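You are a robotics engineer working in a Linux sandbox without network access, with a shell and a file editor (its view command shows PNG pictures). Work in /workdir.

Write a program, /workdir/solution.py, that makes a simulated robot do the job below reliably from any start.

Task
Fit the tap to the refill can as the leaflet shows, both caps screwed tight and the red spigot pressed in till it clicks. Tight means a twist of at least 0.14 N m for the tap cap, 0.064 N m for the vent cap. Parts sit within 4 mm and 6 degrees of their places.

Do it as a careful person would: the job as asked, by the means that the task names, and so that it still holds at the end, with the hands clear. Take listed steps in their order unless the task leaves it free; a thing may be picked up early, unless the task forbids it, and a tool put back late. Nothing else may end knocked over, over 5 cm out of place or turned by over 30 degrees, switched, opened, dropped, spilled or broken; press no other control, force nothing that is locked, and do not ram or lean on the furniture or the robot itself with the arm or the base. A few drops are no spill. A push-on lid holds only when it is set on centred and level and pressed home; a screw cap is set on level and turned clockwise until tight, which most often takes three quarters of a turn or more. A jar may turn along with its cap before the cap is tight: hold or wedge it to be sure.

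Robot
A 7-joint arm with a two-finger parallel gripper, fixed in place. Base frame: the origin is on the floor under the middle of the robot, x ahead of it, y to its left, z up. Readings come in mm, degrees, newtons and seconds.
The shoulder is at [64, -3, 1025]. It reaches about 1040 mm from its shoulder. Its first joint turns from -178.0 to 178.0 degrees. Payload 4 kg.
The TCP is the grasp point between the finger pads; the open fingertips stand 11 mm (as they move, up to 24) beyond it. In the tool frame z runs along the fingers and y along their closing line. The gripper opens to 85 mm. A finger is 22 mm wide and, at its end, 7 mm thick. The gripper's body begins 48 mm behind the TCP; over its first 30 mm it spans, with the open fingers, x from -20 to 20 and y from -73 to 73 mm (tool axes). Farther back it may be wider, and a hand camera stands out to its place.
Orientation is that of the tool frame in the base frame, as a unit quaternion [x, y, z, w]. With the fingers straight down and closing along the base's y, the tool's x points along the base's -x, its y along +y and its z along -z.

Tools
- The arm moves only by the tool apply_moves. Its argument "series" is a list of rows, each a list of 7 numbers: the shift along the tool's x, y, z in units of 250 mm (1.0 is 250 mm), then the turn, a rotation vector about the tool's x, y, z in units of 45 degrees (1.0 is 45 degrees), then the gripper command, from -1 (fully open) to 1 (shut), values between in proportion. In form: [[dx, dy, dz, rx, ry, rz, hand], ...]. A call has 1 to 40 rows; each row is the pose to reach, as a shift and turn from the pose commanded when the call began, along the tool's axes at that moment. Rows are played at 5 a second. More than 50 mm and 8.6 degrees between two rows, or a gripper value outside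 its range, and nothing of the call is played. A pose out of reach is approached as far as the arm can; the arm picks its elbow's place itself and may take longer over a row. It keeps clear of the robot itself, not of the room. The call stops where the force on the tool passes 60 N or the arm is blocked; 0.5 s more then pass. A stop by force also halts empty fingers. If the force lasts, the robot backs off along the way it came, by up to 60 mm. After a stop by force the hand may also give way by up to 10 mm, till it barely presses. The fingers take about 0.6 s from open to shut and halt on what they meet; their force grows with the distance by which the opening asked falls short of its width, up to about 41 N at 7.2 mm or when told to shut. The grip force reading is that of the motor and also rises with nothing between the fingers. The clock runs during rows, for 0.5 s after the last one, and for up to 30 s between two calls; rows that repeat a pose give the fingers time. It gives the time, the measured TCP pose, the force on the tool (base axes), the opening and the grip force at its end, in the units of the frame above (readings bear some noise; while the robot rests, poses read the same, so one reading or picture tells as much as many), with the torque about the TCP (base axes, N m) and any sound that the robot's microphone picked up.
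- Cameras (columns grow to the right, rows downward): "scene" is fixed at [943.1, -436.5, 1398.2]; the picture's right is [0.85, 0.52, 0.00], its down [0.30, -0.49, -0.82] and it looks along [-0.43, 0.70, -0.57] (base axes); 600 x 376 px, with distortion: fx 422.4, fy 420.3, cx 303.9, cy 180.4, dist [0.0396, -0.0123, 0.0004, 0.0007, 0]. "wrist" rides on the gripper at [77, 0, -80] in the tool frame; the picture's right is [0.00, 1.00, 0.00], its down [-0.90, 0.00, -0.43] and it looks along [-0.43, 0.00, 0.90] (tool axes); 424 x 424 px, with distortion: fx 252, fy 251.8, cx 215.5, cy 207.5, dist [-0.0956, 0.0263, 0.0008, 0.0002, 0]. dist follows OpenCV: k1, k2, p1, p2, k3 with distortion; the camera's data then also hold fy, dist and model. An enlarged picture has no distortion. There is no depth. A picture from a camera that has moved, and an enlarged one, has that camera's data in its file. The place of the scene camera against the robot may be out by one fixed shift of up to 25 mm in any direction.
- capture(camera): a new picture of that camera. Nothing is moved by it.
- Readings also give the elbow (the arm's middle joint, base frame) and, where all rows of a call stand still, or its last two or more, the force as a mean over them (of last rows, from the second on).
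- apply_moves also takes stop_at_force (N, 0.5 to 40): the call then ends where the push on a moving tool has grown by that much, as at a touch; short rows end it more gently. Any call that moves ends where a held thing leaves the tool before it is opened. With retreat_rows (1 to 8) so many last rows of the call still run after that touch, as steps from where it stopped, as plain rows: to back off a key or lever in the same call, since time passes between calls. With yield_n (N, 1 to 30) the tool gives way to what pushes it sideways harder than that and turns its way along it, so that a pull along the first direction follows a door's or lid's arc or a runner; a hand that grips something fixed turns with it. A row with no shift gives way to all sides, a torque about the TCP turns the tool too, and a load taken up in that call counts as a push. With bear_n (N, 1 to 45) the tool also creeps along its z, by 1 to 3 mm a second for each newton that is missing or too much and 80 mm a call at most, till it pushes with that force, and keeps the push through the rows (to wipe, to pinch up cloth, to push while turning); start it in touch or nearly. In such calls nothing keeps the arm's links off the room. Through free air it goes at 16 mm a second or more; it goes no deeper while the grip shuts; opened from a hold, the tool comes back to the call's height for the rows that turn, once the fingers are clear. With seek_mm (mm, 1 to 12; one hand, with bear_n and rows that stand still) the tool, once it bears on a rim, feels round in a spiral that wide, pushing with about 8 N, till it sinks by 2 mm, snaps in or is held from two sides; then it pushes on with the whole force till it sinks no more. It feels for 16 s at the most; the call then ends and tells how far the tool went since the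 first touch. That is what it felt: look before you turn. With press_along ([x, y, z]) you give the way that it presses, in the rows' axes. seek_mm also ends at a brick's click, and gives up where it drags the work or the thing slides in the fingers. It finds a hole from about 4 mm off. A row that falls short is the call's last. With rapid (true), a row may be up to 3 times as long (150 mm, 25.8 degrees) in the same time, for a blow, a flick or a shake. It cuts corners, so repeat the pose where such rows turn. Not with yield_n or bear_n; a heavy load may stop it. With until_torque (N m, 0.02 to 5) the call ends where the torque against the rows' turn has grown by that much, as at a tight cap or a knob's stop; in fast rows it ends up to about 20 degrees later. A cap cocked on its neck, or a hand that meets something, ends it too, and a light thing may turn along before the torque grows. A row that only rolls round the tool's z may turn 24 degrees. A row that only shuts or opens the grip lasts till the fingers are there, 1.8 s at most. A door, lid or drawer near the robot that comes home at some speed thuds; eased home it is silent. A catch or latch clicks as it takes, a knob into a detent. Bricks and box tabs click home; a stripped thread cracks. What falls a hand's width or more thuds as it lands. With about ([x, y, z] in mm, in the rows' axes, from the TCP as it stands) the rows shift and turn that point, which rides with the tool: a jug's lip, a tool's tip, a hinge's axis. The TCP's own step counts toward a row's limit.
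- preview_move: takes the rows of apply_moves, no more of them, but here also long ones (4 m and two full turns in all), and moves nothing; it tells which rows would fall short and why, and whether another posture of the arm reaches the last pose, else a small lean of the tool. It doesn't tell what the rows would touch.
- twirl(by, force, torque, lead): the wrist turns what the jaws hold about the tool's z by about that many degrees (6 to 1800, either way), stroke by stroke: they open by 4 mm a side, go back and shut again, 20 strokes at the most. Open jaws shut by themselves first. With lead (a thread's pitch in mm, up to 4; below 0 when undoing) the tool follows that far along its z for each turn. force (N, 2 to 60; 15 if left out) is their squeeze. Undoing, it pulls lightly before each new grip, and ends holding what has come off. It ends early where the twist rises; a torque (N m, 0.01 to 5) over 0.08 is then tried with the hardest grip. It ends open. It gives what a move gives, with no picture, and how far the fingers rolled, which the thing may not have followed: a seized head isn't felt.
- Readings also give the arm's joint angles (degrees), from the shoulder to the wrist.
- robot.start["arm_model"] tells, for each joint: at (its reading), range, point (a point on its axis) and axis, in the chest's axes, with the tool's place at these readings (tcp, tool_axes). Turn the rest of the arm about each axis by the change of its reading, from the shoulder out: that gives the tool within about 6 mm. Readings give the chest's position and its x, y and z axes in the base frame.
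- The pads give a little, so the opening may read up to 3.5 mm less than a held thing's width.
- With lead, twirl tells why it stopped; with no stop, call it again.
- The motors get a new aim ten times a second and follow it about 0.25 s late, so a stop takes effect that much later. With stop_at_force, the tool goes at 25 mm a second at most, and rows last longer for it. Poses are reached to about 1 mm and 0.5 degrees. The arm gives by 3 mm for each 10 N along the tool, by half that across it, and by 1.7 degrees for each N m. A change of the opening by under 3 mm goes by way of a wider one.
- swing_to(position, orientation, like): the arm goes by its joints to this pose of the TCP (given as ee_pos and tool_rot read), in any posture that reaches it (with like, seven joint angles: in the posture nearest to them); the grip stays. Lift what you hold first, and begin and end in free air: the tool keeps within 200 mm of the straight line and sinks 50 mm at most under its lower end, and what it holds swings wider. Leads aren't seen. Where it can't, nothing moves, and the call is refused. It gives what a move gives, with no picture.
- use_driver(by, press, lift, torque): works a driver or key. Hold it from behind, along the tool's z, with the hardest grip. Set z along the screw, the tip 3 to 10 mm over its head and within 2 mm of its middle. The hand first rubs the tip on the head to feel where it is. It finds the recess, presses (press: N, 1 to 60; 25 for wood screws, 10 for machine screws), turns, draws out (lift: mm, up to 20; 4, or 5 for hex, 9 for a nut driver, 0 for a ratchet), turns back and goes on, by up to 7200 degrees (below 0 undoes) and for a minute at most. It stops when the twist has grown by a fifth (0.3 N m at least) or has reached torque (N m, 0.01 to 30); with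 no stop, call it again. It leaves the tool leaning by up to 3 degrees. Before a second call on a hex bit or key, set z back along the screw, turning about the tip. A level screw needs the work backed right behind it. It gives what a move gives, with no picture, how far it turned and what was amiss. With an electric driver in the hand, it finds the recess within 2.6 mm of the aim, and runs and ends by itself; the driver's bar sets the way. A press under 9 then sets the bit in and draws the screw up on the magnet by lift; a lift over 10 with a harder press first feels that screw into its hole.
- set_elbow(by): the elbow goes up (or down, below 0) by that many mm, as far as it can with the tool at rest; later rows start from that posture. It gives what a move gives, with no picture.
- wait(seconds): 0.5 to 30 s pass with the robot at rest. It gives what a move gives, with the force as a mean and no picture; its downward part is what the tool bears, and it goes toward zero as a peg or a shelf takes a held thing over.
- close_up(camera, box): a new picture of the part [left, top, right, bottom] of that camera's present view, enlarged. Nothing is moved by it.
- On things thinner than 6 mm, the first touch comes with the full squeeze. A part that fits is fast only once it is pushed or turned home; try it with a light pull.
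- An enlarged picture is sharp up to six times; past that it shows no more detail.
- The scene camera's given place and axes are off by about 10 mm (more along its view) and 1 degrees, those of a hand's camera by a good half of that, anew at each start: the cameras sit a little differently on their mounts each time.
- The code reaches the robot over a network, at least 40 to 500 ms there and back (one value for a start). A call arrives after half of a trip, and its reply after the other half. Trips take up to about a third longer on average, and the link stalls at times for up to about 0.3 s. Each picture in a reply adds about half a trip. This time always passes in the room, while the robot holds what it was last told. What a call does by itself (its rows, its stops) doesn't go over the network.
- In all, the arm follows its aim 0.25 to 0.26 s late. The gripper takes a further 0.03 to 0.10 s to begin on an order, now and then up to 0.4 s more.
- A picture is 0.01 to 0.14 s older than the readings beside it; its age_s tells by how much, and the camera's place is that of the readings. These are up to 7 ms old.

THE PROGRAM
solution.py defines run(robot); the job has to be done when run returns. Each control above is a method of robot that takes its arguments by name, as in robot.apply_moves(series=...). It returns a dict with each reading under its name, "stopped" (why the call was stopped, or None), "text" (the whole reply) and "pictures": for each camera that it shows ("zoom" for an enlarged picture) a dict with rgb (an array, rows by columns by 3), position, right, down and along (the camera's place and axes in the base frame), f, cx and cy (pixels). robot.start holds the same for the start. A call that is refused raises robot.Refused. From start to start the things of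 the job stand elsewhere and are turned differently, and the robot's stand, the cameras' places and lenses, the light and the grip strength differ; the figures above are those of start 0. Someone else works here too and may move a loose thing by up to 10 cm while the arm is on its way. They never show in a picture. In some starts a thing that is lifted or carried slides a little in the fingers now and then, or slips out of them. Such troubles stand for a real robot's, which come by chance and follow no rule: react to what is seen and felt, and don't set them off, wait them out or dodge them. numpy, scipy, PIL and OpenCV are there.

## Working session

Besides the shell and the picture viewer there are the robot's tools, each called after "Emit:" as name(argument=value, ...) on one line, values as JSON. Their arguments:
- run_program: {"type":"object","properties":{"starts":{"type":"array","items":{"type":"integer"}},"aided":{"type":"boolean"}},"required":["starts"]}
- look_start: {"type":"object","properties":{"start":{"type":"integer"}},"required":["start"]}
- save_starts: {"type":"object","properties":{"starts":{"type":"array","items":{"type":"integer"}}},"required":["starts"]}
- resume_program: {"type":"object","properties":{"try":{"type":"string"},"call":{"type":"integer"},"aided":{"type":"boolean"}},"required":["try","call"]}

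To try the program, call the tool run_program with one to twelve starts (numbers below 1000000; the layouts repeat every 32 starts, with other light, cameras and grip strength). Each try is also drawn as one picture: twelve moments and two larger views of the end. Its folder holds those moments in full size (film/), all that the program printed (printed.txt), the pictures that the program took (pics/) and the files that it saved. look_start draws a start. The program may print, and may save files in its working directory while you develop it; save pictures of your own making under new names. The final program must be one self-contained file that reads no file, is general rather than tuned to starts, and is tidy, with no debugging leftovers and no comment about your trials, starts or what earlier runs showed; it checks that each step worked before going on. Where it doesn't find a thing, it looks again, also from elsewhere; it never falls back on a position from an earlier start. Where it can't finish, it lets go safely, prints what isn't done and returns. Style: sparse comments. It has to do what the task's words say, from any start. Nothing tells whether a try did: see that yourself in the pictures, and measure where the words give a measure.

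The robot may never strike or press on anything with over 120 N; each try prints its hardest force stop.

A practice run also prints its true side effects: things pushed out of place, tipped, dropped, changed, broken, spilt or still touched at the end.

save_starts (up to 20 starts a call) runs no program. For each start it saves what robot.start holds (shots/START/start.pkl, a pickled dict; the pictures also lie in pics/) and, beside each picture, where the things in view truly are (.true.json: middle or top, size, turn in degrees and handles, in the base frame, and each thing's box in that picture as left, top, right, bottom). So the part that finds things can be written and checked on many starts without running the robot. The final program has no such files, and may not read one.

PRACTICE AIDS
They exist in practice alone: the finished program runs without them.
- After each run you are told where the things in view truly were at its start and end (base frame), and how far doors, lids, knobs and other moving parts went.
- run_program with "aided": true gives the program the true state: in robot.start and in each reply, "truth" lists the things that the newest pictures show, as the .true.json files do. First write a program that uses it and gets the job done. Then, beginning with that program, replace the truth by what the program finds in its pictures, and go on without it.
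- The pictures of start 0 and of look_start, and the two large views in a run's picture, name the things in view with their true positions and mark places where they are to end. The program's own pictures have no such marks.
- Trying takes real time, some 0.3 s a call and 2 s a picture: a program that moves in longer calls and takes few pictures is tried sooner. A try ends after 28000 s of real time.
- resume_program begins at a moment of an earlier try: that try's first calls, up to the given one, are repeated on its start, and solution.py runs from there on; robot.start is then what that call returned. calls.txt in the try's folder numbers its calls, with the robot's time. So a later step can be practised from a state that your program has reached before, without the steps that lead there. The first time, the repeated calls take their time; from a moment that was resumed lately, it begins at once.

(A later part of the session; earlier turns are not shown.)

```bash
cd /workdir; cat t30.py; cat t31.py; python3 sm.py 33:64 33:66 33:72 33:79 | cut -c1-1800
```

```text
exec(open('/workdir/off.py').read())
import time,sys
trace=lambda a:None;note=lambda *a:None
rng=np.random.default_rng(int(sys.argv[1]));cases=[]
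for st in range(int(sys.argv[1])%2,16,2):
    job=load(None,f'/tmp/job{st}.pkl');arm=job.arm;room=job.room
    for i,part in enumerate(PARTS):
        room.things.pop(part,None)
        for k in range(4):
            for _ in range(200):
                c=job.can((40,0,0))+turn(Z,rng.uniform(0,360))@[rng.uniform(60,220),0,0]
                R=turn(Z,rng.uniform(0,360))@turn(Y,0 if part is RING else rng.choice([0,part.lying_tilt,part.lying_tilt,180]))@turn(Z,rng.uniform(0,360))
                c[2]=room.table
                if BOARD in room.things and BOARD.solids[0].gap(room.things[BOARD].local(c+5*Z))<0: c[2]+=10
                pose=part.resting(R,c);pts=pose(part.points)
                if room.gap(pts+[0,0,.1],table=False)>0 and job.edge@[*c[:2],1]<45: break
            else: continue
            if not part.period: pose=Pose(pose.p,turn(Z,heading(pose.axis))@turn(Y,pose.tilt))
            ok=any(job.pick_cost(part,pose,h)<np.inf for h in part.holds if (pose.R@h.axis)[2]<-0.3)
            cases.append((st,i,pose.p,pose.R,ok))
        job.set_fitted(part,job.can@part.seat)
pickle.dump(cases,open(f'/tmp/cases{sys.argv[1]}.pkl','wb'));print(len(cases),sum(c[-1] for c in cases))
exec(open('/workdir/off.py').read())
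import time,sys
trace=lambda a:None;note=lambda *a:None
n=[0,0]
for st,i,p,R,ok in pickle.load(open(f'/tmp/cases{sys.argv[1]}.pkl','rb')):
    if ok: continue
    job=load(None,f'/tmp/job{st}.pkl');room=job.room;part=PARTS[i];pose=Pose(p,R)
    for q in PARTS[:i]: job.set_fitted(q,job.can@q.seat)
    room.things[part]=pose;t=time.time();d=job.choose_drag(part,pose);pts=pose(part.points);n[bool(d)]+=1
    g={getattr(m,'name',{CAN:'can',BOARD:'board',LEAFLET:'leaf'}.get(m))[:4]:round(min(s.gap(room.things[m].local(pts)).min() for s in m.solids[(m is BOARD):])) for m in room.things if m is not part and m not in job.fitted}
    far=(p-job.can((40,0,0)))[:2]@unit((job.can((40,0,0))-job.arm.shoulder)[:2])
    print(st,part.name[:4],'t%.0f r%.0f far%.0f'%(pose.tilt,np.linalg.norm((p-job.arm.shoulder)[:2]),far),' '.join(f'{k}{v}' for k,v in g.items() if v<70),'clut%.0f'%(room.clutter.query(pts)[0].min() if room.clutter else 99),'DRAG %.0f'%np.linalg.norm(d[2]) if d else '-',end=' | ')
print(n)
033_start64 [880] The tap is fitted. 
   [128]ex stra 1.3,-1.5,131.4 t0 | [140]centred 45.6 | [155]ex stra 0.2,-0.8,131.2 t0 | [227]ex seal 0.7,-2.0,168.8 t1 | [237]centred 46.8 | [251]ex seal -0.0,-0.5,169.0 t1 | [286]rec tap tilt 16.1 sup 0.96 ov 0.94 | [286]pick tap 14/5 | [356] [press, deliver] row 6: it sank and bears again, or is held from two sides{the tool went since the first to | [356]seek [ -0.62 -0.59 162.87]  | TURNED 757 T[0.14, 0.25, 0.31, 0.61] regrips 3 | [518]ex tap -0.4,0.1,152.3 t0 y-20 | [572]lowered [ 0.5 -0.47 -4.86] 0.6 [ 0.9 -2.3 0. ] True | [576] [lower, fit_spigot] row 11: {heard: snap} | [594]ex spig -0.7,0.5,179.5 t1 y-20 | [637]hover [-0.05 -0.18 0. ] 0.01 0.0 | [650]rec vent tilt 94.9 sup 0.17 ov 0.12 | TURNED 448 T[0.42, 0.33, 0.18, 0.17, 0.11, 0.32, 0.28, 0.36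, 0.23] regrips 5 | [880]ex vent 94.7,-0.1,148.0 t0 
033_start66 [732] The tap is fitted. 
   [116]ex stra -0.2,-1.6,131.1 t0 | [130]centred 47.0 | [144]ex stra -0.2,-1.3,131.0 t0 | [154]centred 46.7 | [169]ex stra -0.3,-1.6,131.1 t0 | [197]in hand [-0.8 -0.25 -0.82] [ 6.14 -0.2 0.08] 0.81 0.82 0.97 46.3 | [215]lowered [ 0.49 -0.14 5.78] 1.3 [0.7 0.3 1. ] False | [227]ex seal 0.3,-1.9,168.8 t1 | [236]centred 46.8 | [248]ex seal 0.0,-0.0,168.7 t1 | TURNED 748 T[0.22, 0.61] regrips 3 | [462]ex tap -0.0,-0.1,152.6 t0 y-5 | [475]pick spigot 14/14 | [507]lowered [ 0.11 0.4 -5.69] 0.8 [-0.5 -1.5 -0.5] True | [510] [lower, fit_spigot] row 10: {heard: snap} | [526]ex spig 0.2,0.3,179.9 t1 y177 | [553]pick vent 21/21 | TURNED 452 T[0.41, 0.44, 0.36, 0.22, 0.27, 0.07, 0.43, 0.39, 0.4] regrips 4 | [732]ex vent 94.9,-0.1,147.8 t0 
033_start72 [1660] The tap is fitted. 
   [74]pick strainer 14/14 | [109]lowered [0.41 0.19 4.02] 0.9 [ 0.9 -1. 0.3] False | [125]ex stra 1.6,-0.0,131.5 t0 | [138]centred 47.8 | [153]ex stra -0.3,0.5,131.4 t1 | [169]pick sealing 14/15 | [229]ex seal -1.0,1.7,168.7 t1 | [243]centred 46.9 | [257]ex seal -0.9,0.3,169.1 t2 | [305]put down [33 | [312] [follow, carry] row 12: the held thing left the tool | [350]pick tap 36/36 | [380]in hand [-0.15 0.3 -1.21] [ 0.11 -0.49 0.4 ] 0.18 0.39 0.68 54.5 | [394] [follow, carry] row 7: the held thing left the tool | [424]rec tap tilt 179.6 sup 0.95 ov 0.91 | [424]pick tap 135/45 | [469]put down [31 | [517]rec tap tilt 77.3 sup 0.92 ov 0.95 | [517]pick tap 54/27 | [566]put down [35 | [616]rec tap tilt 0.3 sup 0.65 ov 0.62 | [616]pick tap 7/7 | [651]hover [ 3.68 -1.11 0. ] 0.12 0.0 | [665]rec tap tilt 25.3 sup 0.16 ov 0.19 | [720]pick tap 14/14 | [759]in hand [-2.48 -0.07 3.68] [ 0.38 2.83 -2.43] 0.95 0.95 0.85 54.4 | [759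]put down [33 | [795]pick tap 14/14 | [826]in hand [-4.14 -0.08 6.92] [-1.23 9.48 5.46] 0.99 0.91 0.87 56.9 | [826]put down [33 | [872]pick tap 21/21 | TURNED 766 T[0.39, 0.31, 0.12, 0.13, 0.34, 0.32, 0.18, 0.15, 0.18, 0.37, 0.19, 0.17, -0.05, 0.0, 0.32, 0.12, 0.22, 0.0, 0.03, 0.1, 0.4, 0.33, 0.3, 0.26, 0.21, 0.12, 0.4, 0.3, 0.15, 0.17, -0.04, 0.43, 0.3, 0.32, 0.16, 0.13, 0.26, 0.39, 0.28, 0.24, 0.12, 0.17, 0.38, 0.38] regrips 16 | [1364]ex tap -0.1,0.2,152.6 t0 y-1 | [1380]pick spigot 21/21 | [1432] [lower, fit_spigot] row 14: {heard: snap} | [1450]ex spig 0.1,-0.2,179.4 t1 y-0 | [1480]pick vent 7/7 | TURNED 446 T[0.21, 0.13, 0.2, 0.03, 0.01, 0.15, 0.3, 0.17, 0.09, 0.19] regrips 4 | [1660]ex vent 95.1,0.2,147.9 t0 
033_start79 [797] The tap is fitted. 
   [68]pick strainer 14/14 | [82]in hand [-0.27 -2.64 1.03] [ 0.13 -0.45 -0.07] 0.94 0.87 0.96 46.9 | [120]ex stra 0.5,-0.4,131.7 t0 | [135]pick sealing 7/7 | [153]in hand [-1.35 -1.49 -2.01] [10.8 -1.63 6.6 ] 0.86 0.81 0.96 46.3 | [172]in hand [ 0.55 -0.42 0.23] [ 5.59 1.43 -0.38] 0.57 0.67 0.96 44.5 | [175] [line, settle] row 2: the held thing left the tool | [212]pick sealing 7/4 | [225]in hand [-1.04 0.33 2.05] [ 2.61 0.06 -6.32] 1.0 0.82 0.97 46.1 | [240]lowered [ 1.25 0.26 -2.1 ] 0.4 [ 0.6 -1.2 1.7] True | [255]ex seal -1.0,-0.3,169.0 t0 | [285]pick tap 36/36 | [341]check [-0.66 0.05 0. ] 0.74 | [366]ex tap 0.0,0.2,162.3 t0 y-38 | [373]check [-0.61 -0.06 0. ] 0.65 | [430]check [-0.52 -0.14 0. ] 0.77 | TURNED 751 T[0.2, 0.18, 0.63] regrips 6 | [530]ex tap 0.2,-0.0,152.9 t0 y0 | [543]pick spigot 7/7 | [576]lowered [ 0.42 0.36 -6.03] 0.8 [ 2.3 -1.6 1.3] True | [580] [lower, fit_spigot] row 10: {heard: snap} | [597]ex spig 0.0,-0.1,180.4 t0 y-180 | [767]target [ 1.27 -1.56 0. ] -2.01 0.9 0.89 | TURNED 447 T[0.28, 0.45,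 0.34, 0.3, 0.27, 0.41, 0.3, 0.43, 0.39] regrips 5 | [797]ex vent 95.0,0.6,147.8 t1 
```

```bash
cd /workdir && wc -l src/*.py && cat src/30_arm.py
```

```text
    45 src/05_dev.py
   398 src/10_vision.py
    75 src/15_hand.py
   111 src/20_models.py
   246 src/30_arm.py
   123 src/40_eyes.py
   300 src/50_find.py
   466 src/60_job.py
   295 src/70_fit.py
    22 src/90_run.py
  2081 total


# ---------------------------------------------------------------- the arm

class Room:
    """What the hand has to keep clear of."""

    def __init__(self):
        self.table = self.clutter = None
        self.things = {}
        self.edge = np.zeros(3)

    def beyond(self, points):
        """How far points lie toward the table's front edge, past the line where it is safe."""
        return points[..., :2] @ self.edge[:2] + self.edge[2]

    def before_wall(self, points):
        """How far points lie in front of the leaflet's back, where the table ends."""
        if LEAFLET not in self.things:
            return np.full(points.shape[:-1], np.inf)
        leaflet = self.things[LEAFLET]
        return LEAFLET_DEPTH + (points - leaflet.p) @ unit(leaflet.axis * [1, 1, 0])

    def admits(self, part, pose):
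        """Whether the part can be there: not in the leaflet, nor in the table, though it may overhang the edge."""
        points, middle = pose(part.points), pose(part.middle)
        if LEAFLET in self.things and LEAFLET.solids[0].gap(self.things[LEAFLET].local(middle)) < 5:
            return False
        return points[self.beyond(points) < 25, 2].min(initial=middle[2]) > self.table - 3.5

    def gap(self, points, without=(), table=True):
        """The least distance of each set of points (the last two axes) from the room."""
        flat = points.reshape(-1, 3)
        gap = np.minimum(self.before_wall(flat), 100.0)
        if table and self.table is not None:
            gap = np.minimum(gap, flat[:, 2] - self.table)
        for model, pose in self.things.items():
            if model not in without:
                near = np.flatnonzero(np.linalg.norm(flat - pose.p, axis=1) < model.span + 45)
                local = pose.local(flat[near])
                for solid in model.solids:
                    if len(near) and solid not in without:
                        gap[near] = np.minimum(gap[near], solid.gap(local))
        if self.clutter is not None:
            gap = np.minimum(gap, self.clutter.query(flat, distance_upper_bound=45)[0] - 4)
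        return gap.reshape(points.shape[:-1]).min(-1)


class Arm:
    """Moves the tool through absolute poses, with the elbow kept up."""

    def __init__(self, robot, room):
        self.robot, self.room = robot, room
        start, model = robot.start, robot.start["arm_model"]
        points = np.array(model["point"])
        self.shoulder = np.array(start["chest position"]) + [points[0, 0], points[0, 1], points[1, 2]]
        self.upper, self.fore, self.hand = (np.linalg.norm(a - b) for a, b in (
            (points[3], points[1]), (points[5], points[3]), (model["tcp"], points[5])))
        self.stretch = self.upper + self.fore - 13
        self.command = -1.0
        self.load = None
        self.heard = ""
        self.read(start)
        self.aim = self.pose

    def read(self, reply):
        self.reply = reply
        self.pose = Pose(reply["ee_pos"], Rot.from_quat(reply["tool_rot"]).as_matrix())
        self.width = reply["gripper_width"]
        self.joints = np.array(reply["joint angles"])
        self.force = np.array(reply.get("mean force", reply["ft_force"]))
        self.torque = np.array(reply["ft_torque"])
        self.stopped = reply.get("stopped")
        self.heard += str(reply.get("heard", ""))
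        trace(self)  # DEV

    def forearm(self, w):
        """The forearm's axes, z along it and x below it, with the elbow up and the wrist that far from the shoulder."""
        d = np.linalg.norm(w)
        pitch = np.arcsin(w[2] / d) - np.arccos(np.clip((self.fore ** 2 + d ** 2 - self.upper ** 2) / (2 * self.fore * d), -1, 1))
        side = unit(np.array([-w[1], w[0], 0]))
        along = np.array([side[1] * np.cos(pitch), -side[0] * np.cos(pitch), np.sin(pitch)])
        return np.array([np.cross(side, along), side, along]).T

    def hinge(self, p, z):
        """The sixth joint's axis."""
        return unit(np.cross(self.forearm(p - self.hand * z - self.shoulder)[:, 2], z) + 1e-9)

    def roll(self, pose):
        """The last joint's angle at that pose."""
        hinge, y = self.hinge(pose.p, pose.axis), -pose.R[:, 1]
        return np.degrees(np.arctan2(np.cross(y, hinge) @ pose.axis, hinge @ y))

    def rolled(self, p, z, roll):
        y = -turn(-z, roll) @ self.hinge(p, z)
        return Pose(p, np.array([np.cross(y, z), y, z]).T)

    def reaches(self, pose, roll_limit=160, least_bend=15, slack=0):
        w = pose.p - self.hand * pose.axis - self.shoulder
        if not 330 < np.linalg.norm(w) < self.stretch + slack:
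            return False
        z = pose.axis @ self.forearm(w)
        return least_bend < angle(z, Z) < 112 and abs(heading(z)) < 115 and abs(self.roll(pose)) < roll_limit

    def strain(self, pose):
        """A cost for poses near the arm's limits or far from its present roll."""
        reach, roll = np.linalg.norm(pose.p - self.hand * pose.axis - self.shoulder), self.roll(pose)
        return max(0, reach + 18 - self.stretch) / 6 + max(0, abs(roll) - 135) / 15 + abs(roll - self.joints[6]) / 200

    @property
    def hold(self):
        """The tool's pose on the held part."""
        pose = self.load[1].inv()
        return Hold(pose.p, pose.R, self.width)

    @property
    def carried(self):
        """The held part's pose."""
        return self.pose @ self.load[1]

    def points(self):
        points = hand_points(round(max(self.width, 42.5 * (1 - self.command))))
        if self.load:
            part, held = self.load
            points = np.vstack([points, held(part.points[::8])])
        return points

    def play(self, poses, about=None, **options):
        """Plays poses as rows; tells whether they ran to their end."""
        for first in range(0, len(poses), 40):
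            chunk = poses[first:first + 40]
            steps = [self.aim.inv() @ pose for pose in chunk]
            rows = [[*(s.p / 250), *(Rot.from_matrix(s.R).as_rotvec(degrees=True) / 45), self.command] for s in steps]
            self.read(self.robot.apply_moves(series=np.array(rows).tolist(), **options))
            if self.stopped or "bear_n" in options or np.linalg.norm(self.pose.p - chunk[-1].p) > 14:
                self.aim = self.pose
                return not self.stopped and "bear_n" in options
            self.aim = chunk[-1]
        return True

    def line(self, goal, step=30.0, swing=7.0, **options):
        return self.play(between(self.aim, goal, step, swing), **options)

    def settle(self, goal):
        """Goes to a pose nearby and takes out what the arm falls short of it."""
        for _ in range(4):
            self.line(goal, step=15, swing=4)
            miss, twist = self.pose.p - goal.p, Rot.from_matrix(self.pose.R @ goal.R.T).as_rotvec(degrees=True)
            askew = np.linalg.norm(twist) > 0.9
            if self.stopped or np.linalg.norm(miss) < 0.7 and not askew:
                break
            self.aim = Pose(goal.p + 0.6 * miss, Rot.from_rotvec(0.7 * twist * askew, degrees=True).as_matrix() @ goal.R)

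    def preset(self, width):
        """Sets the opening that the fingers take during the next move."""
        self.command = float(np.clip(1 - width / 42.5, -1, 1))

    def grip(self, width):
        self.preset(width)
        self.play([self.aim] * 3)

    def holds(self):
        return self.reply["gripper_force"] > 3 and self.width > 2.5

    def rest(self, seconds=0.5):
        self.read(self.robot.wait(seconds=seconds))

    def across(self, first, last, step=40, swing=8):
        """Poses that swing the wrist round the shoulder, and bend and roll it evenly."""
        def state(pose, roll):
            w = pose.p - self.hand * pose.axis - self.shoulder
            z = pose.axis @ self.forearm(w)
            return np.r_[np.hypot(w[0], w[1]), heading(w), w[2], heading(z), angle(z, Z), roll + wrap(self.roll(pose) - roll)]

        def pose_of(s):
            w = turn(Z, s[1]) @ [s[0], 0, s[2]]
            z = self.forearm(w) @ turn(Z, s[3]) @ turn(Y, s[4]) @ Z
            return self.rolled(self.shoulder + w + self.hand * z, z, s[5])

        a, b, n = state(first, self.joints[6]), state(last, 0), 1
        while n < 200:
            poses = [pose_of(a + (b - a) * k / n) for k in range(1, n + 1)]
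            stride = max(max(np.linalg.norm(q.p - p.p) / step, turn_between(p, q) / swing)
                         for p, q in itertools.pairwise([first] + poses))
            if stride < 1:
                break
            n = int(n * stride) + 1
        return poses

    def route(self, goal, level):
        """Poses up to that height of the TCP, across and down to the goal."""
        def raised(pose):
            w = pose.p - self.hand * pose.axis - self.shoulder
            z = min(w[2] + max(level - pose.p[2], 0), max(w[2], 500))
            inward = min(1, np.sqrt((self.stretch + 3) ** 2 - z ** 2) / np.hypot(w[0], w[1]))
            return pose.shifted(np.r_[w[:2] * inward, z] - w)

        first, last = raised(self.aim), raised(goal)
        return between(self.aim, first, 38) + self.across(first, last) + between(last, goal, 38)

    def wanted(self, poses, goal, most):
        """The gap to keep at each pose on the way to the goal: near either end no more than there is."""
        points = self.points()
        return np.minimum(most, np.min([self.room.gap(end(points)) - 2 + np.linalg.norm([q.p - end.p for q in poses], axis=1) / 4
                                        for end in (self.aim, goal)], axis=0))

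    def low_route(self, goal, via):
        """Poses that take the held part past a point to the goal, each as low as is clear; or None."""
        def over(pose, point):
            return pose.shifted((point - pose(held.p)) * [1, 1, 0])

        held, points = self.load[1], self.points()
        start, turned = self.aim(held.p), over(goal, via)
        swing = [self.aim] + self.across(self.aim, turned.shifted(Z * (start - turned(held.p))[2]), 20, 6)
        poses = [over(pose, point) for pose, point in zip(swing, np.linspace(start, via, len(swing)))]
        poses = [Pose([*q.p[:2], self.aim.p[2]], q.R) for q in poses] + between(turned, goal, 20)
        levels = np.arange(self.room.table + 20, self.room.table + 380, 12)
        heights = []
        for pose, want in zip(poses, self.wanted(poses, goal, 18)):
            blocked = self.room.gap(pose(points) + (levels - pose.p[2])[:, None, None] * Z) < want
            heights.append(levels[blocked].max(initial=levels[0]) + 12)
        heights = maximum_filter1d(heights, 3)
        heights[len(swing):] = np.maximum.accumulate(heights[len(swing):])
        poses = [self.aim] + [Pose([*q.p[:2], z], q.R) for q, z in zip(poses, heights)] + [goal]
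        poses = [pose for a, b in itertools.pairwise(poses) for pose in between(a, b, 24)]
        return poses if heights.max() < levels[-1] and all(self.reaches(q, 175, 10, 10) for q in poses[::2]) else None

    def follow(self, poses):
        done = self.play(poses + poses[-1:] * 2)
        if done and abs(self.joints[2]) > 42:
            self.read(self.robot.set_elbow(by=250))
            self.aim = self.pose
        return done

    def travel(self, goal):
        """Goes to the goal at the lowest level that is clear."""
        points, best = self.points(), None
        for level in min(self.aim.p[2], goal.p[2]) + np.arange(0, 400, 45):
            poses = self.route(goal, level)
            spare = (self.room.gap(np.array([q(points) for q in poses])) - self.wanted(poses, goal, 28)).min()
            if best is None or spare > best[0] + 1:
                best = spare, poses
            if spare >= 0:
                break
        note("travel", len(best[1]), round(best[0], 1), goal.p, round(self.roll(goal)))  # DEV
        return self.follow(best[1])
```

```bash
cd /workdir && cat src/60_job.py
```

```text
# ---------------------------------------------------------------- finding and handling the parts

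class Bench:
    """Keeps track of the things on the table, and carries parts."""
    SWEEP = [(-55, 520, (0.1, 0), -80, 0), (-35, 470, (0.35, 0.35), -60, 50), (-15, 520, (0.1, 0), -10, 0),
             (5, 480, (0.2, -0.4), 40, 40), (30, 500, (0.05, 0), 90, 0), (0, 430, (0.55, 0), 130, 60),
             (-30, 540, (0, -0.1), 100, 20)]
    ON_TABLE = UPRIGHT[[0, 1, 3]]

    def __init__(self, robot):
        self.robot, self.room = robot, Room()
        self.arm = Arm(robot, self.room)
        self.eyes = Eyes(robot, self.arm, self.room)
        self.guesses, self.last_seen, self.fitted = {}, {}, {}
        self.spots = []
        self.home = self.taken_from = self.arm.pose

    @property
    def can(self):
        return self.room.things[CAN]

    def set_can(self, pose):
        self.room.things[CAN] = pose
        self.room.things.update({part: pose @ place for part, place in self.fitted.items()})

    def set_fitted(self, part, pose):
        self.fitted[part] = self.can.inv() @ pose
        self.room.things[part] = pose

    def sweep(self, bearing):
        return [self.eyes.overview(bearing + aside, *rest) for aside, *rest in self.SWEEP]

    def survey(self):
        """Calibrates the hand camera and maps the table."""
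        rough = guess_can([View(self.robot.start["pictures"]["scene"])])
        bearings = ([] if rough is None else [heading(rough - self.arm.shoulder)]) + [0, 60, -60, 115, -115]
        for bearing in bearings:
            views = self.sweep(bearing)
            mount, points = calibrate(views)
            if mount:
                self.eyes.mount = mount
                for view in views:
                    view.pose = view.given @ mount
                can = find_can(views)
                if can:
                    break
        else:
            raise Trouble("the can was not found")
        room = self.room
        self.set_can(can)
        room.table = can.p[2]
        leaflet = find_leaflet(points, can, views)
        if leaflet:
            room.things[LEAFLET] = leaflet
        plan = Plan(views, room)
        board = plan.board()
        if board:
            room.things[BOARD] = board
        for part in PARTS:
            self.expect(part, plan.candidates(part))
        blue = plan.clutter("blue")
        blue = blue[np.linalg.norm(blue - self.last_seen.get(CAP, can.p), axis=1) > 120]
        clutter = np.vstack([plan.clutter("green"), blue])
        clutter = clutter[room.gap(clutter[:, None], table=False) > 30]
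        room.clutter = cKDTree(clutter) if len(clutter) else None
        self.spots = plan.spots()
        room.edge = near_edge(self.spots, self.arm.shoulder)
        self.measure_can()

    def expect(self, part, points):
        self.guesses[part] = points
        if points:
            self.room.things[part] = Pose([*points[0][:2], max(self.room.table + 5, points[0][2] - 36)])
            self.last_seen[part] = points[0]

    def bare(self, views):
        """Blinds the pictures where fitted parts hide the can."""
        for view, part in itertools.product(views, self.fitted):
            view.blind |= grown(part.crown.mask(self.room.things[part], view), 2 * view.scale(self.can.p + CAN_TOP * Z))
        return views

    def measure_can(self):
        for attempt in range(4):
            if attempt:
                self.set_can(find_can(self.views_round(self.can((40, 0, 100)))) or self.can)
            views = self.bare(self.eyes.look(self.can((40, 0, 140)), 125, 3, distance=300, subject=CAN))
            can = self.eyes.attune(CAN, refine(CAN, self.can, views, UPRIGHT), views)
            can = fit(CAN, Pose(can.p, turn(Z, can.yaw)), views, FINE, UPRIGHT)
            mark(views, CAN, can)  # DEV
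            note("can", can.p, round(can.yaw, 2), "sup", [round(support(CAN, can, [v]), 2) for v in views])  # DEV
            if views and min(support(CAN, can, [view]) for view in views) > 0.55:
                self.set_can(can)
                self.room.table = can.p[2]
                return
        raise Trouble("the can was not found")

    def views_round(self, point):
        return self.eyes.look(point, None, 3, distance=400, elevations=(60, 70, 80), subject=CAN)

    def views_by_can(self):
        """Wide pictures of the table on each side of the can."""
        sides = self.can([(-105, 0, 0), (40, 120, 0), (215, 0, 0), (40, -120, 0)])
        return [view for side in sides for view in self.eyes.look(side, None, 1, distance=380, elevations=(60, 70, 80))]

    def study(self, part, point, before):
        """Close pictures of a place, and the part's pose in them or None; a part at their edge is looked at anew."""
        for _ in range(3):
            views = self.eyes.look(point, part.radius + 30, 3, subject=part, before=before)
            pose = views and recognise(part, point, views, self.room)
            if not pose or np.linalg.norm(pose(part.middle) - point) > 90:
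                break
            middle = np.maximum(pose(part.middle), [-np.inf, -np.inf, self.room.table + part.height / 3])
            if np.linalg.norm(middle - point) < 26 and self.room.admits(part, pose):
                return views, self.eyes.attune(part, pose, views)
            point, before = middle, views
        return views, None

    def locate(self, part):
        """The part's pose; it is looked for ever wider where it is not at its last place."""
        last = self.last_seen.get(part, self.can.p)
        bearing = heading(self.can.p - self.arm.shoulder)
        searches = [None, lambda: self.views_round(last), self.views_by_can,
                    *(functools.partial(self.sweep, bearing + aside) for aside in (0, -25, 35))]
        wide, tried = [], []
        for search in searches:
            if search:
                wide = wide[-7:] + search()
                self.expect(part, Plan(wide, self.room).candidates(part) if wide else [])
            for point in self.guesses[part]:
                visits = [views for place, views in tried if np.linalg.norm(place - point) < 25]
                if len(visits) < 2:
                    views, pose = self.study(part, point, sum(visits, []))
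                    tried.append((point, views))
                    if pose:
                        self.expect(part, [pose(part.middle)])
                        self.room.things[part] = pose
                        return pose
        raise Trouble(f"the {part.name} was not found")

    def examine(self, part, pose):
        """The place of a part on the can, measured from three sides, or None where it isn't there."""
        model = part.crown
        views = self.eyes.look(pose(model.middle), model.radius + 16, 3, distance=210, elevations=(45, 55, 65), subject=part)

        def merit(p):
            return support(model, p, views) + share(model, p, views)

        best = max((fit(model, pose, views, stages + FINE) for stages in ([], [(4, True), (3, True), (2, True)])), key=merit)
        if support(model, best, views) < 0.6:
            best = max([best] + [refine(model, pose.shifted(Z * up), views) for up in (0, 6, 12)], key=merit)
        mark(views, model, best)  # DEV
        note("examine", part.name, self.can.local(best.p), "tilt", round(best.tilt, 1), "yaw", round(wrap(best.yaw - self.can.yaw), 1), round(support(model, best, views), 2), round(share(model, best, views), 2))  # DEV
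        self.fitted.pop(part, None)
        if shows(model, best, views, 0.72):
            best = self.eyes.attune(model, best, views)
        else:
            best = self.study(part, pose(part.middle), views)[1]
        if not best:
            return None
        self.expect(part, [best(part.middle)])
        if best.tilt > 25 or np.linalg.norm((self.can.local(best.p) - part.seat.p)[:2]) > 9:
            return None
        self.set_fitted(part, best)
        return self.fitted[part]

    def clearance(self, tool, width, without, back):
        """The hand's distance from the room there and on its way in; -inf where it is out of reach."""
        poses = [tool.shifted(back * t) for t in (0, 0.3, 0.6, 1)]
        if not (self.arm.reaches(poses[0]) and self.arm.reaches(poses[-1])):
            return -np.inf
        points = np.vstack([tool(hand_points(width))] + [pose(hand_points(width + SPARE)) for pose in poses])
        return (self.room.gap(points[:, None], without) - np.tile(margins(width), 5)).min()

    def pick_cost(self, part, pose, hold):
        """How awkward that hold is on the table; inf where the hand cannot be there."""
        tool = pose @ hold
        gap = self.clearance(tool, hold.width, [part, STRAINER, *NECKS] if part in self.fitted else [part], -tool.axis * 50)
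        if tool.axis[2] > -0.3 or gap < -0.5:
            return np.inf
        return (180 - tool.tilt) / 14 + max(0, 6 - gap) ** 2 / 8 + self.arm.strain(tool)

    def seat_cost(self, part, hold, seat):
        """How awkward it is to hold the part at that place on the can; inf where the hand cannot be there."""
        tool = self.can @ seat @ hold
        gap = self.clearance(tool, hold.width, [part, STRAINER, RING, *NECKS], Z * 50)
        if gap < 1.5:
            return np.inf
        return hold.lean / 14 + max(0, 15 - gap) / 5 + self.arm.strain(tool)

    def best_seat(self, part, hold, seats):
        """The least cost, and its seat, among seats that each have a cost of their own."""
        def cost(seat):
            total = seats[seat] + self.seat_cost(part, hold, seat)
            if total < np.inf and isinstance(part, Cap):
                total += 2 * (self.seat_cost(part, hold, spun(seat, [-60])[0]) == np.inf)
            return total

        return min(((cost(seat), seat) for seat in seats), key=lambda pair: pair[0])

    def choose_hold(self, part, pose, seats):
        """The best hold that leads to a seat, else the one that suits laying the part down anew; and which it is."""
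        options = [(extra + self.pick_cost(part, pose, hold), hold) for hold, extra in part.holds.items()
                   if (pose.R @ hold.axis)[2] < -0.3]
        options = sorted((pair for pair in options if pair[0] < np.inf), key=lambda pair: pair[0] + pair[1].lean / 14)
        best = np.inf, None
        for cost, hold in options[:80]:
            if cost + hold.lean / 14 < best[0] and hold.lean <= 90:
                total = cost + self.best_seat(part, hold, seats)[0]
                best = (total, hold) if total < best[0] else best
        note("  holds", len(options), round(best[0], 1))  # DEV
        if best[1]:
            return best[1], True

        def outlook(pair):
            return pair[0] + min([angle(R[2], Z) / 9 for R in part.ways_to_lay(pair[1])], default=25)

        return min(options, key=outlook, default=(0, None))[1], False

    def pick(self, part, pose, hold):
        """Takes the part up; tells whether that worked."""
        arm, tool = self.arm, pose @ hold
        depth = (tool.local(pose(part.points))[:, 2]).min()
        back = tool.shifted(-tool.axis * (tip(hold.width) - depth + 14))
        rise = 45 if part in self.fitted or part is SPIGOT and pose.tilt < 30 else 18
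        model = part.crown if self.fitted.pop(part, None) else part
        note("pick", part.name, "lean", round(hold.lean), "w", hold.width, "tool lean", round(180 - tool.tilt), "roll", round(arm.roll(tool)))  # DEV
        arm.preset(hold.width + SPARE)
        if not arm.travel(back):
            return False
        arm.settle(back)
        view = self.eyes.snap(pose(model.middle), model.radius + 14)
        seen = fit(model, pose, [view], FINE, SLIDE[:2])
        mark([view], model, seen)  # DEV
        note("  hover", seen.p - pose.p, round(support(model, seen, [view]), 2), round(share(model, seen, [view]), 2))  # DEV
        if not shows(model, seen, [view]) or np.linalg.norm(seen.p - pose.p) > 2.5:
            return False
        if arm.line(tool, step=8, stop_at_force=5) or np.linalg.norm(arm.pose.p - tool.p) < 2.5:
            arm.grip(hold.width - part.squeeze)
            note("  gripped", arm.width, arm.reply["gripper_force"], arm.force)  # DEV
            if part is SPIGOT and 6 < arm.width < 11 and hold.lean <= 90 and abs(hold.R[2, 1]) < 0.5:
                # A slanting wing rolls up flat between the pads.
                pose, hold = pose @ Pose(R=turn(Z, wrap(heading(hold.R[:, 1]) - 90, 180))), Hold(hold.p, hold.R, 8)
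            if arm.holds() and -11 < arm.width - hold.width < 6:
                arm.load, self.taken_from = (part, arm.pose.inv() @ pose), arm.pose
                del self.room.things[part]
                if arm.line(arm.aim.shifted(Z * rise), step=9, stop_at_force=9) or not arm.holds():
                    return True
                self.room.things[part], arm.load = pose, None
            arm.grip(hold.width + SPARE)
        arm.line(back, step=15)
        return False

    def inspect(self):
        """Measures how the part sits in the fingers; tells whether it is still there."""
        arm = self.arm
        part, held = arm.load
        if not arm.holds():
            return False
        view = self.eyes.snap(arm.pose(held(part.middle)), part.radius + 14, at_load=True)
        before = view.tool @ held

        def merit(p):
            off_centre = max(0, abs(view.tool.local(p(part.middle))[1]) - 2.2)
            slid = np.linalg.norm(p(part.middle) - before(part.middle)) + angle(p.axis, before.axis) / 4
            return support(part, p, [view], inner=True) - 0.15 * off_centre - 0.03 * max(0, slid - 2)

        pose = fit(part, before, [view], FINE, anchor=0.5)
        pinch, centre, across = view.tool(Z * (tip(arm.width) - 6)), before, view.tool.R[:, 1]
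        down = unit(across * across[2] - Z + 1e-3 * view.tool.axis)
        for _ in range(3):
            if merit(pose) > 0.8:
                break
            starts = [centre.turned(turn(across, swing), pinch).shifted(down * slide)
                      for swing in (0, -12, 12, -25, 25) for slide in (0, -5, 5, 10)]
            starts += spun(centre, (-40, -20, 20, 40) if part.period else ())
            tries = [pose] + [refine(part, start, [view]) for start in starts]
            centre = pose = max(tries, key=lambda p: merit(p) + 0.5 * overlap(part, p, [view]))
            if pose is tries[0]:
                break
        now = view.tool.inv() @ pose
        mark([view], part, pose)  # DEV
        note("  in hand", now(part.middle) - held(part.middle), Rot.from_matrix(now.R @ held.R.T).as_rotvec(degrees=True), round(support(part, pose, [view]), 2), round(support(part, pose, [view], True), 2), round(share(part, pose, [view]), 2), arm.width)  # DEV
        if shows(part, pose, [view]):
            arm.load = part, now
        return True

    def sight(self, model):
        """The can's pose by one picture, from where the hand is, of the can or of its tap cap; or None."""
        pose = self.room.things[model]
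        if model is CAN:
            views = self.bare([self.eyes.snap()])
            seen = refine(CAN, pose, views, self.ON_TABLE)
        else:
            views = [self.eyes.snap(pose(model.middle), model.radius + 15)]
            seen = fit(model, pose, views, [(3, False)] + FINE, SLIDE[:2])
        mark(views, model, seen)  # DEV
        note("  target", seen.p - pose.p, round(seen.yaw - pose.yaw, 2), round(support(model, seen, views), 2), round(share(model, seen, views), 2))  # DEV
        if not shows(model, seen, views):
            return None
        return seen if model is CAN else self.can.shifted(seen.p - pose.p)

    def carry(self, goal):
        """Takes the held part to the tool's goal; in case it falls, low and away from the table's edge and other parts."""
        arm = self.arm
        others = [self.last_seen[part][:2] for part in PARTS if part in self.room.things and part not in self.fitted]

        def risk(poses):
            path = np.array([pose(arm.load[1].p) for pose in poses])
            brink = np.exp(np.minimum(self.room.beyond(path), 150) / 70)
            lengths = np.linalg.norm(np.diff(path, axis=0), axis=1)
            over = sum(ramp(np.linalg.norm(path[:, :2] - other, axis=1), 65, 35) for other in others)
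            return lengths @ ((path[:, 2] - self.room.table + 30) * (0.3 + brink) + 120 * over)[1:]

        start, end = arm.carried.p, goal(arm.load[1].p)
        aside = np.cross(Z, unit(end - start))
        vias = [*end + circle(160, 0, n=12), *((start + end) / 2 + aside * by for by in (-90, -50, 50, 90))]
        vias = [end, *(via for via in vias if self.room.beyond(via) < 25
                       and np.linalg.norm((via - start)[:2]) < np.linalg.norm((end - start)[:2]) + 120)]
        ways = [poses for poses in (arm.low_route(goal, via) for via in vias) if poses]
        note("carry", len(vias), [(len(w), round(risk(w) / 1000)) for w in ways])  # DEV
        return arm.follow(min(ways, key=risk)) if ways else arm.travel(goal)

    def hover(self, part, seats):
        """Brings the held part over its seat, lined up by sight; gives that seat, or None."""
        arm, seat, measured = self.arm, None, False
        for _ in range(10):
            if seat is None or self.seat_cost(part, arm.hold, seat) == np.inf:
                cost, seat = self.best_seat(part, arm.hold, seats)
                if cost == np.inf:
                    return None
            goal = (self.can @ seat @ arm.hold).shifted(Z * part.lift)
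            if np.linalg.norm(goal.p[:2] - arm.aim.p[:2]) > 25 or turn_between(goal, arm.aim) > 18:
                self.carry(goal)
            if not arm.holds():
                return None
            arm.settle(goal)
            if not self.inspect():
                return None
            seen = self.sight(CAP if part is SPIGOT else CAN)
            moved = np.linalg.norm(seen(seat.p) - self.can(seat.p)) if seen else np.inf
            if moved > 4 and not measured or 6 < moved < np.inf:
                self.measure_can()
                measured, seat = True, None
                continue
            if part is SPIGOT and moved < 1.5:
                self.set_can(seen)
            error = (self.can @ seat).inv() @ arm.carried
            if np.linalg.norm(error.p[:2]) < 1.6 and error.tilt < 2.5:
                return seat
        return None

    def lower(self, pose, force=4, beyond=3):
        """Lets the held part down to that pose; tells whether it touched."""
        arm = self.arm
        goal = Pose(pose.p - arm.aim.R @ arm.load[1].p, arm.aim.R)
        arm.line(Pose([*goal.p[:2], arm.aim.p[2] - 2], goal.R))
        near = goal.shifted(Z * min(3, arm.aim.p[2] - goal.p[2]))
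        free = arm.play(between(arm.aim, near, 2.5) + between(near, goal.shifted(-beyond * Z), 0.6), stop_at_force=force)
        note("  lowered", (pose.inv() @ arm.carried).p, round((pose.inv() @ arm.carried).tilt, 1), arm.force, free)  # DEV
        return not free

    def press(self, force, **options):
        arm = self.arm
        arm.play([arm.aim] * 6, bear_n=force, press_along=(-Z @ arm.aim.R).tolist(), **options)
        note("  press", force, options, self.can.local(arm.carried.p), arm.force, arm.heard, arm.reply["text"][:400] if options else "")  # DEV

    def deliver(self, part, seats):
        """Sets the held part on one of its seats, feeling for the way in where it meets a rim; gives that seat, or None."""
        def short():
            return self.can.local(arm.carried.p)[2] - seat.p[2] > part.slack

        arm = self.arm
        for _ in range(3):
            seat = self.hover(part, seats)
            if not seat:
                break
            self.lower(self.can @ seat, beyond=3 if part is RING else 5)
            if arm.holds() and short() and part is not RING:
                self.press(4, seek_mm=4)
            if not (arm.holds() and short()):
                return seat
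            arm.line(arm.aim.shifted(Z * 12))
        return None

    def release(self, rise=30):
        arm = self.arm
        part, pose = arm.load[0], arm.carried
        self.expect(part, [pose(part.middle)])
        self.room.things[part] = pose
        arm.grip(min(arm.width + SPARE + 1, 85))
        arm.load = None
        arm.line(arm.aim.shifted(Z * rise), step=15)

    def free_spots(self, part):
        """Level places with room for the part, those in easy reach first."""
        spots, rim = [], circle(part.radius + 3, 0, n=12)
        for spot in self.spots:
            spot = np.r_[spot[:2], self.room.table]
            if BOARD in self.room.things and (BOARD.solids[0].gap(self.room.things[BOARD].local(spot + rim + 5 * Z)) < 0).all():
                spot[2] += BOARD_TOP
            if self.room.gap(spot + rim + 14 * Z, table=False) > 10:
                spots.append(spot)
        return sorted(spots, key=lambda spot: abs(np.linalg.norm((spot - self.arm.shoulder)[:2]) - 570))

    def rests(self):
        """Poses in which the held part can be laid on the table, the most upright first."""
        part, hold = self.arm.load[0], self.arm.hold
        spots = self.free_spots(part)[:60:2]
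        ways = [(self.taken_from @ self.arm.load[1]).R, *part.ways_to_lay(hold)]
        for R in sorted(ways, key=lambda R: 0 if R[2, 2] > 0.9999 else 1 if abs(R[2, 2]) < 0.35 else 2):
            follow = min(part.holds, key=lambda h: (R @ h.axis)[2] + abs(h.lean - 54) / 20 + 3 * abs(h.R[:, 1] @ R[2]))
            options = []
            for spot, yaw in itertools.product(spots, range(0, 360, 30)):
                pose = part.resting(turn(Z, yaw) @ R, spot)
                cost = self.pick_cost(part, pose, hold)
                if cost < np.inf and abs(R[2, 2]) < 0.35:
                    cost += min(20, *(self.pick_cost(part, pose, h) for h in (follow, flipped(follow))))
                options.append((cost + len(options) / 200, pose))
            yield from (pose for cost, pose in sorted(options, key=lambda pair: pair[0])[:24:12] if cost < np.inf)

    def put_down(self):
        """Lays the held part on the table, else where it came from."""
        arm = self.arm
        part = arm.load[0]
        for pose in itertools.chain(self.rests(), [self.taken_from @ arm.load[1]]):
            note("put down", pose.p, round(pose.tilt), "tool lean", round(180 - (pose @ arm.hold).tilt))  # DEV
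            above = (pose @ arm.hold).shifted(Z * 25)
            self.carry(above)
            if not self.inspect():
                return self.lost()
            arm.settle((pose @ arm.hold).shifted(Z * 25))
            if self.lower(pose, force=3, beyond=5):
                break
            arm.line(above)
        self.release(part.height + 15)

    def lost(self):
        """Notes that the part has left the fingers."""
        arm = self.arm
        part = arm.load[0]
        self.guesses[part], self.last_seen[part] = [], np.r_[arm.carried.p[:2], self.room.table + 40]
        arm.load = None
        arm.preset(60)

    def fetch(self, part, seats, fussy=False):
        """Finds the part and sets it on one of its seats, which it gives; if fussy, on one of the best."""
        arm, misses, relaid = self.arm, 0, 0
        for _ in range(10):
            pose = self.room.things[part] if part in self.fitted else self.locate(part)
            if not part.period:
                pose = Pose(pose.p, turn(Z, heading(pose.axis)) @ turn(Y, pose.tilt))
            offered = {seat: cost for seat, cost in seats.items() if cost < 4 or relaid > 1 or not fussy}
            hold, direct = self.choose_hold(part, pose, offered)
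            if hold is None:
                misses += 1
                if misses > 1:
                    raise Trouble(f"the {part.name} lies where the hand cannot take it")
            elif self.pick(part, pose, hold):
                seat = self.inspect() and direct and self.deliver(part, offered)
                if seat:
                    return seat
                relaid += arm.holds() and pose.tilt < 45
                self.put_down() if arm.holds() else self.lost()
        raise Trouble(f"the {part.name} could not be brought to the can")
```

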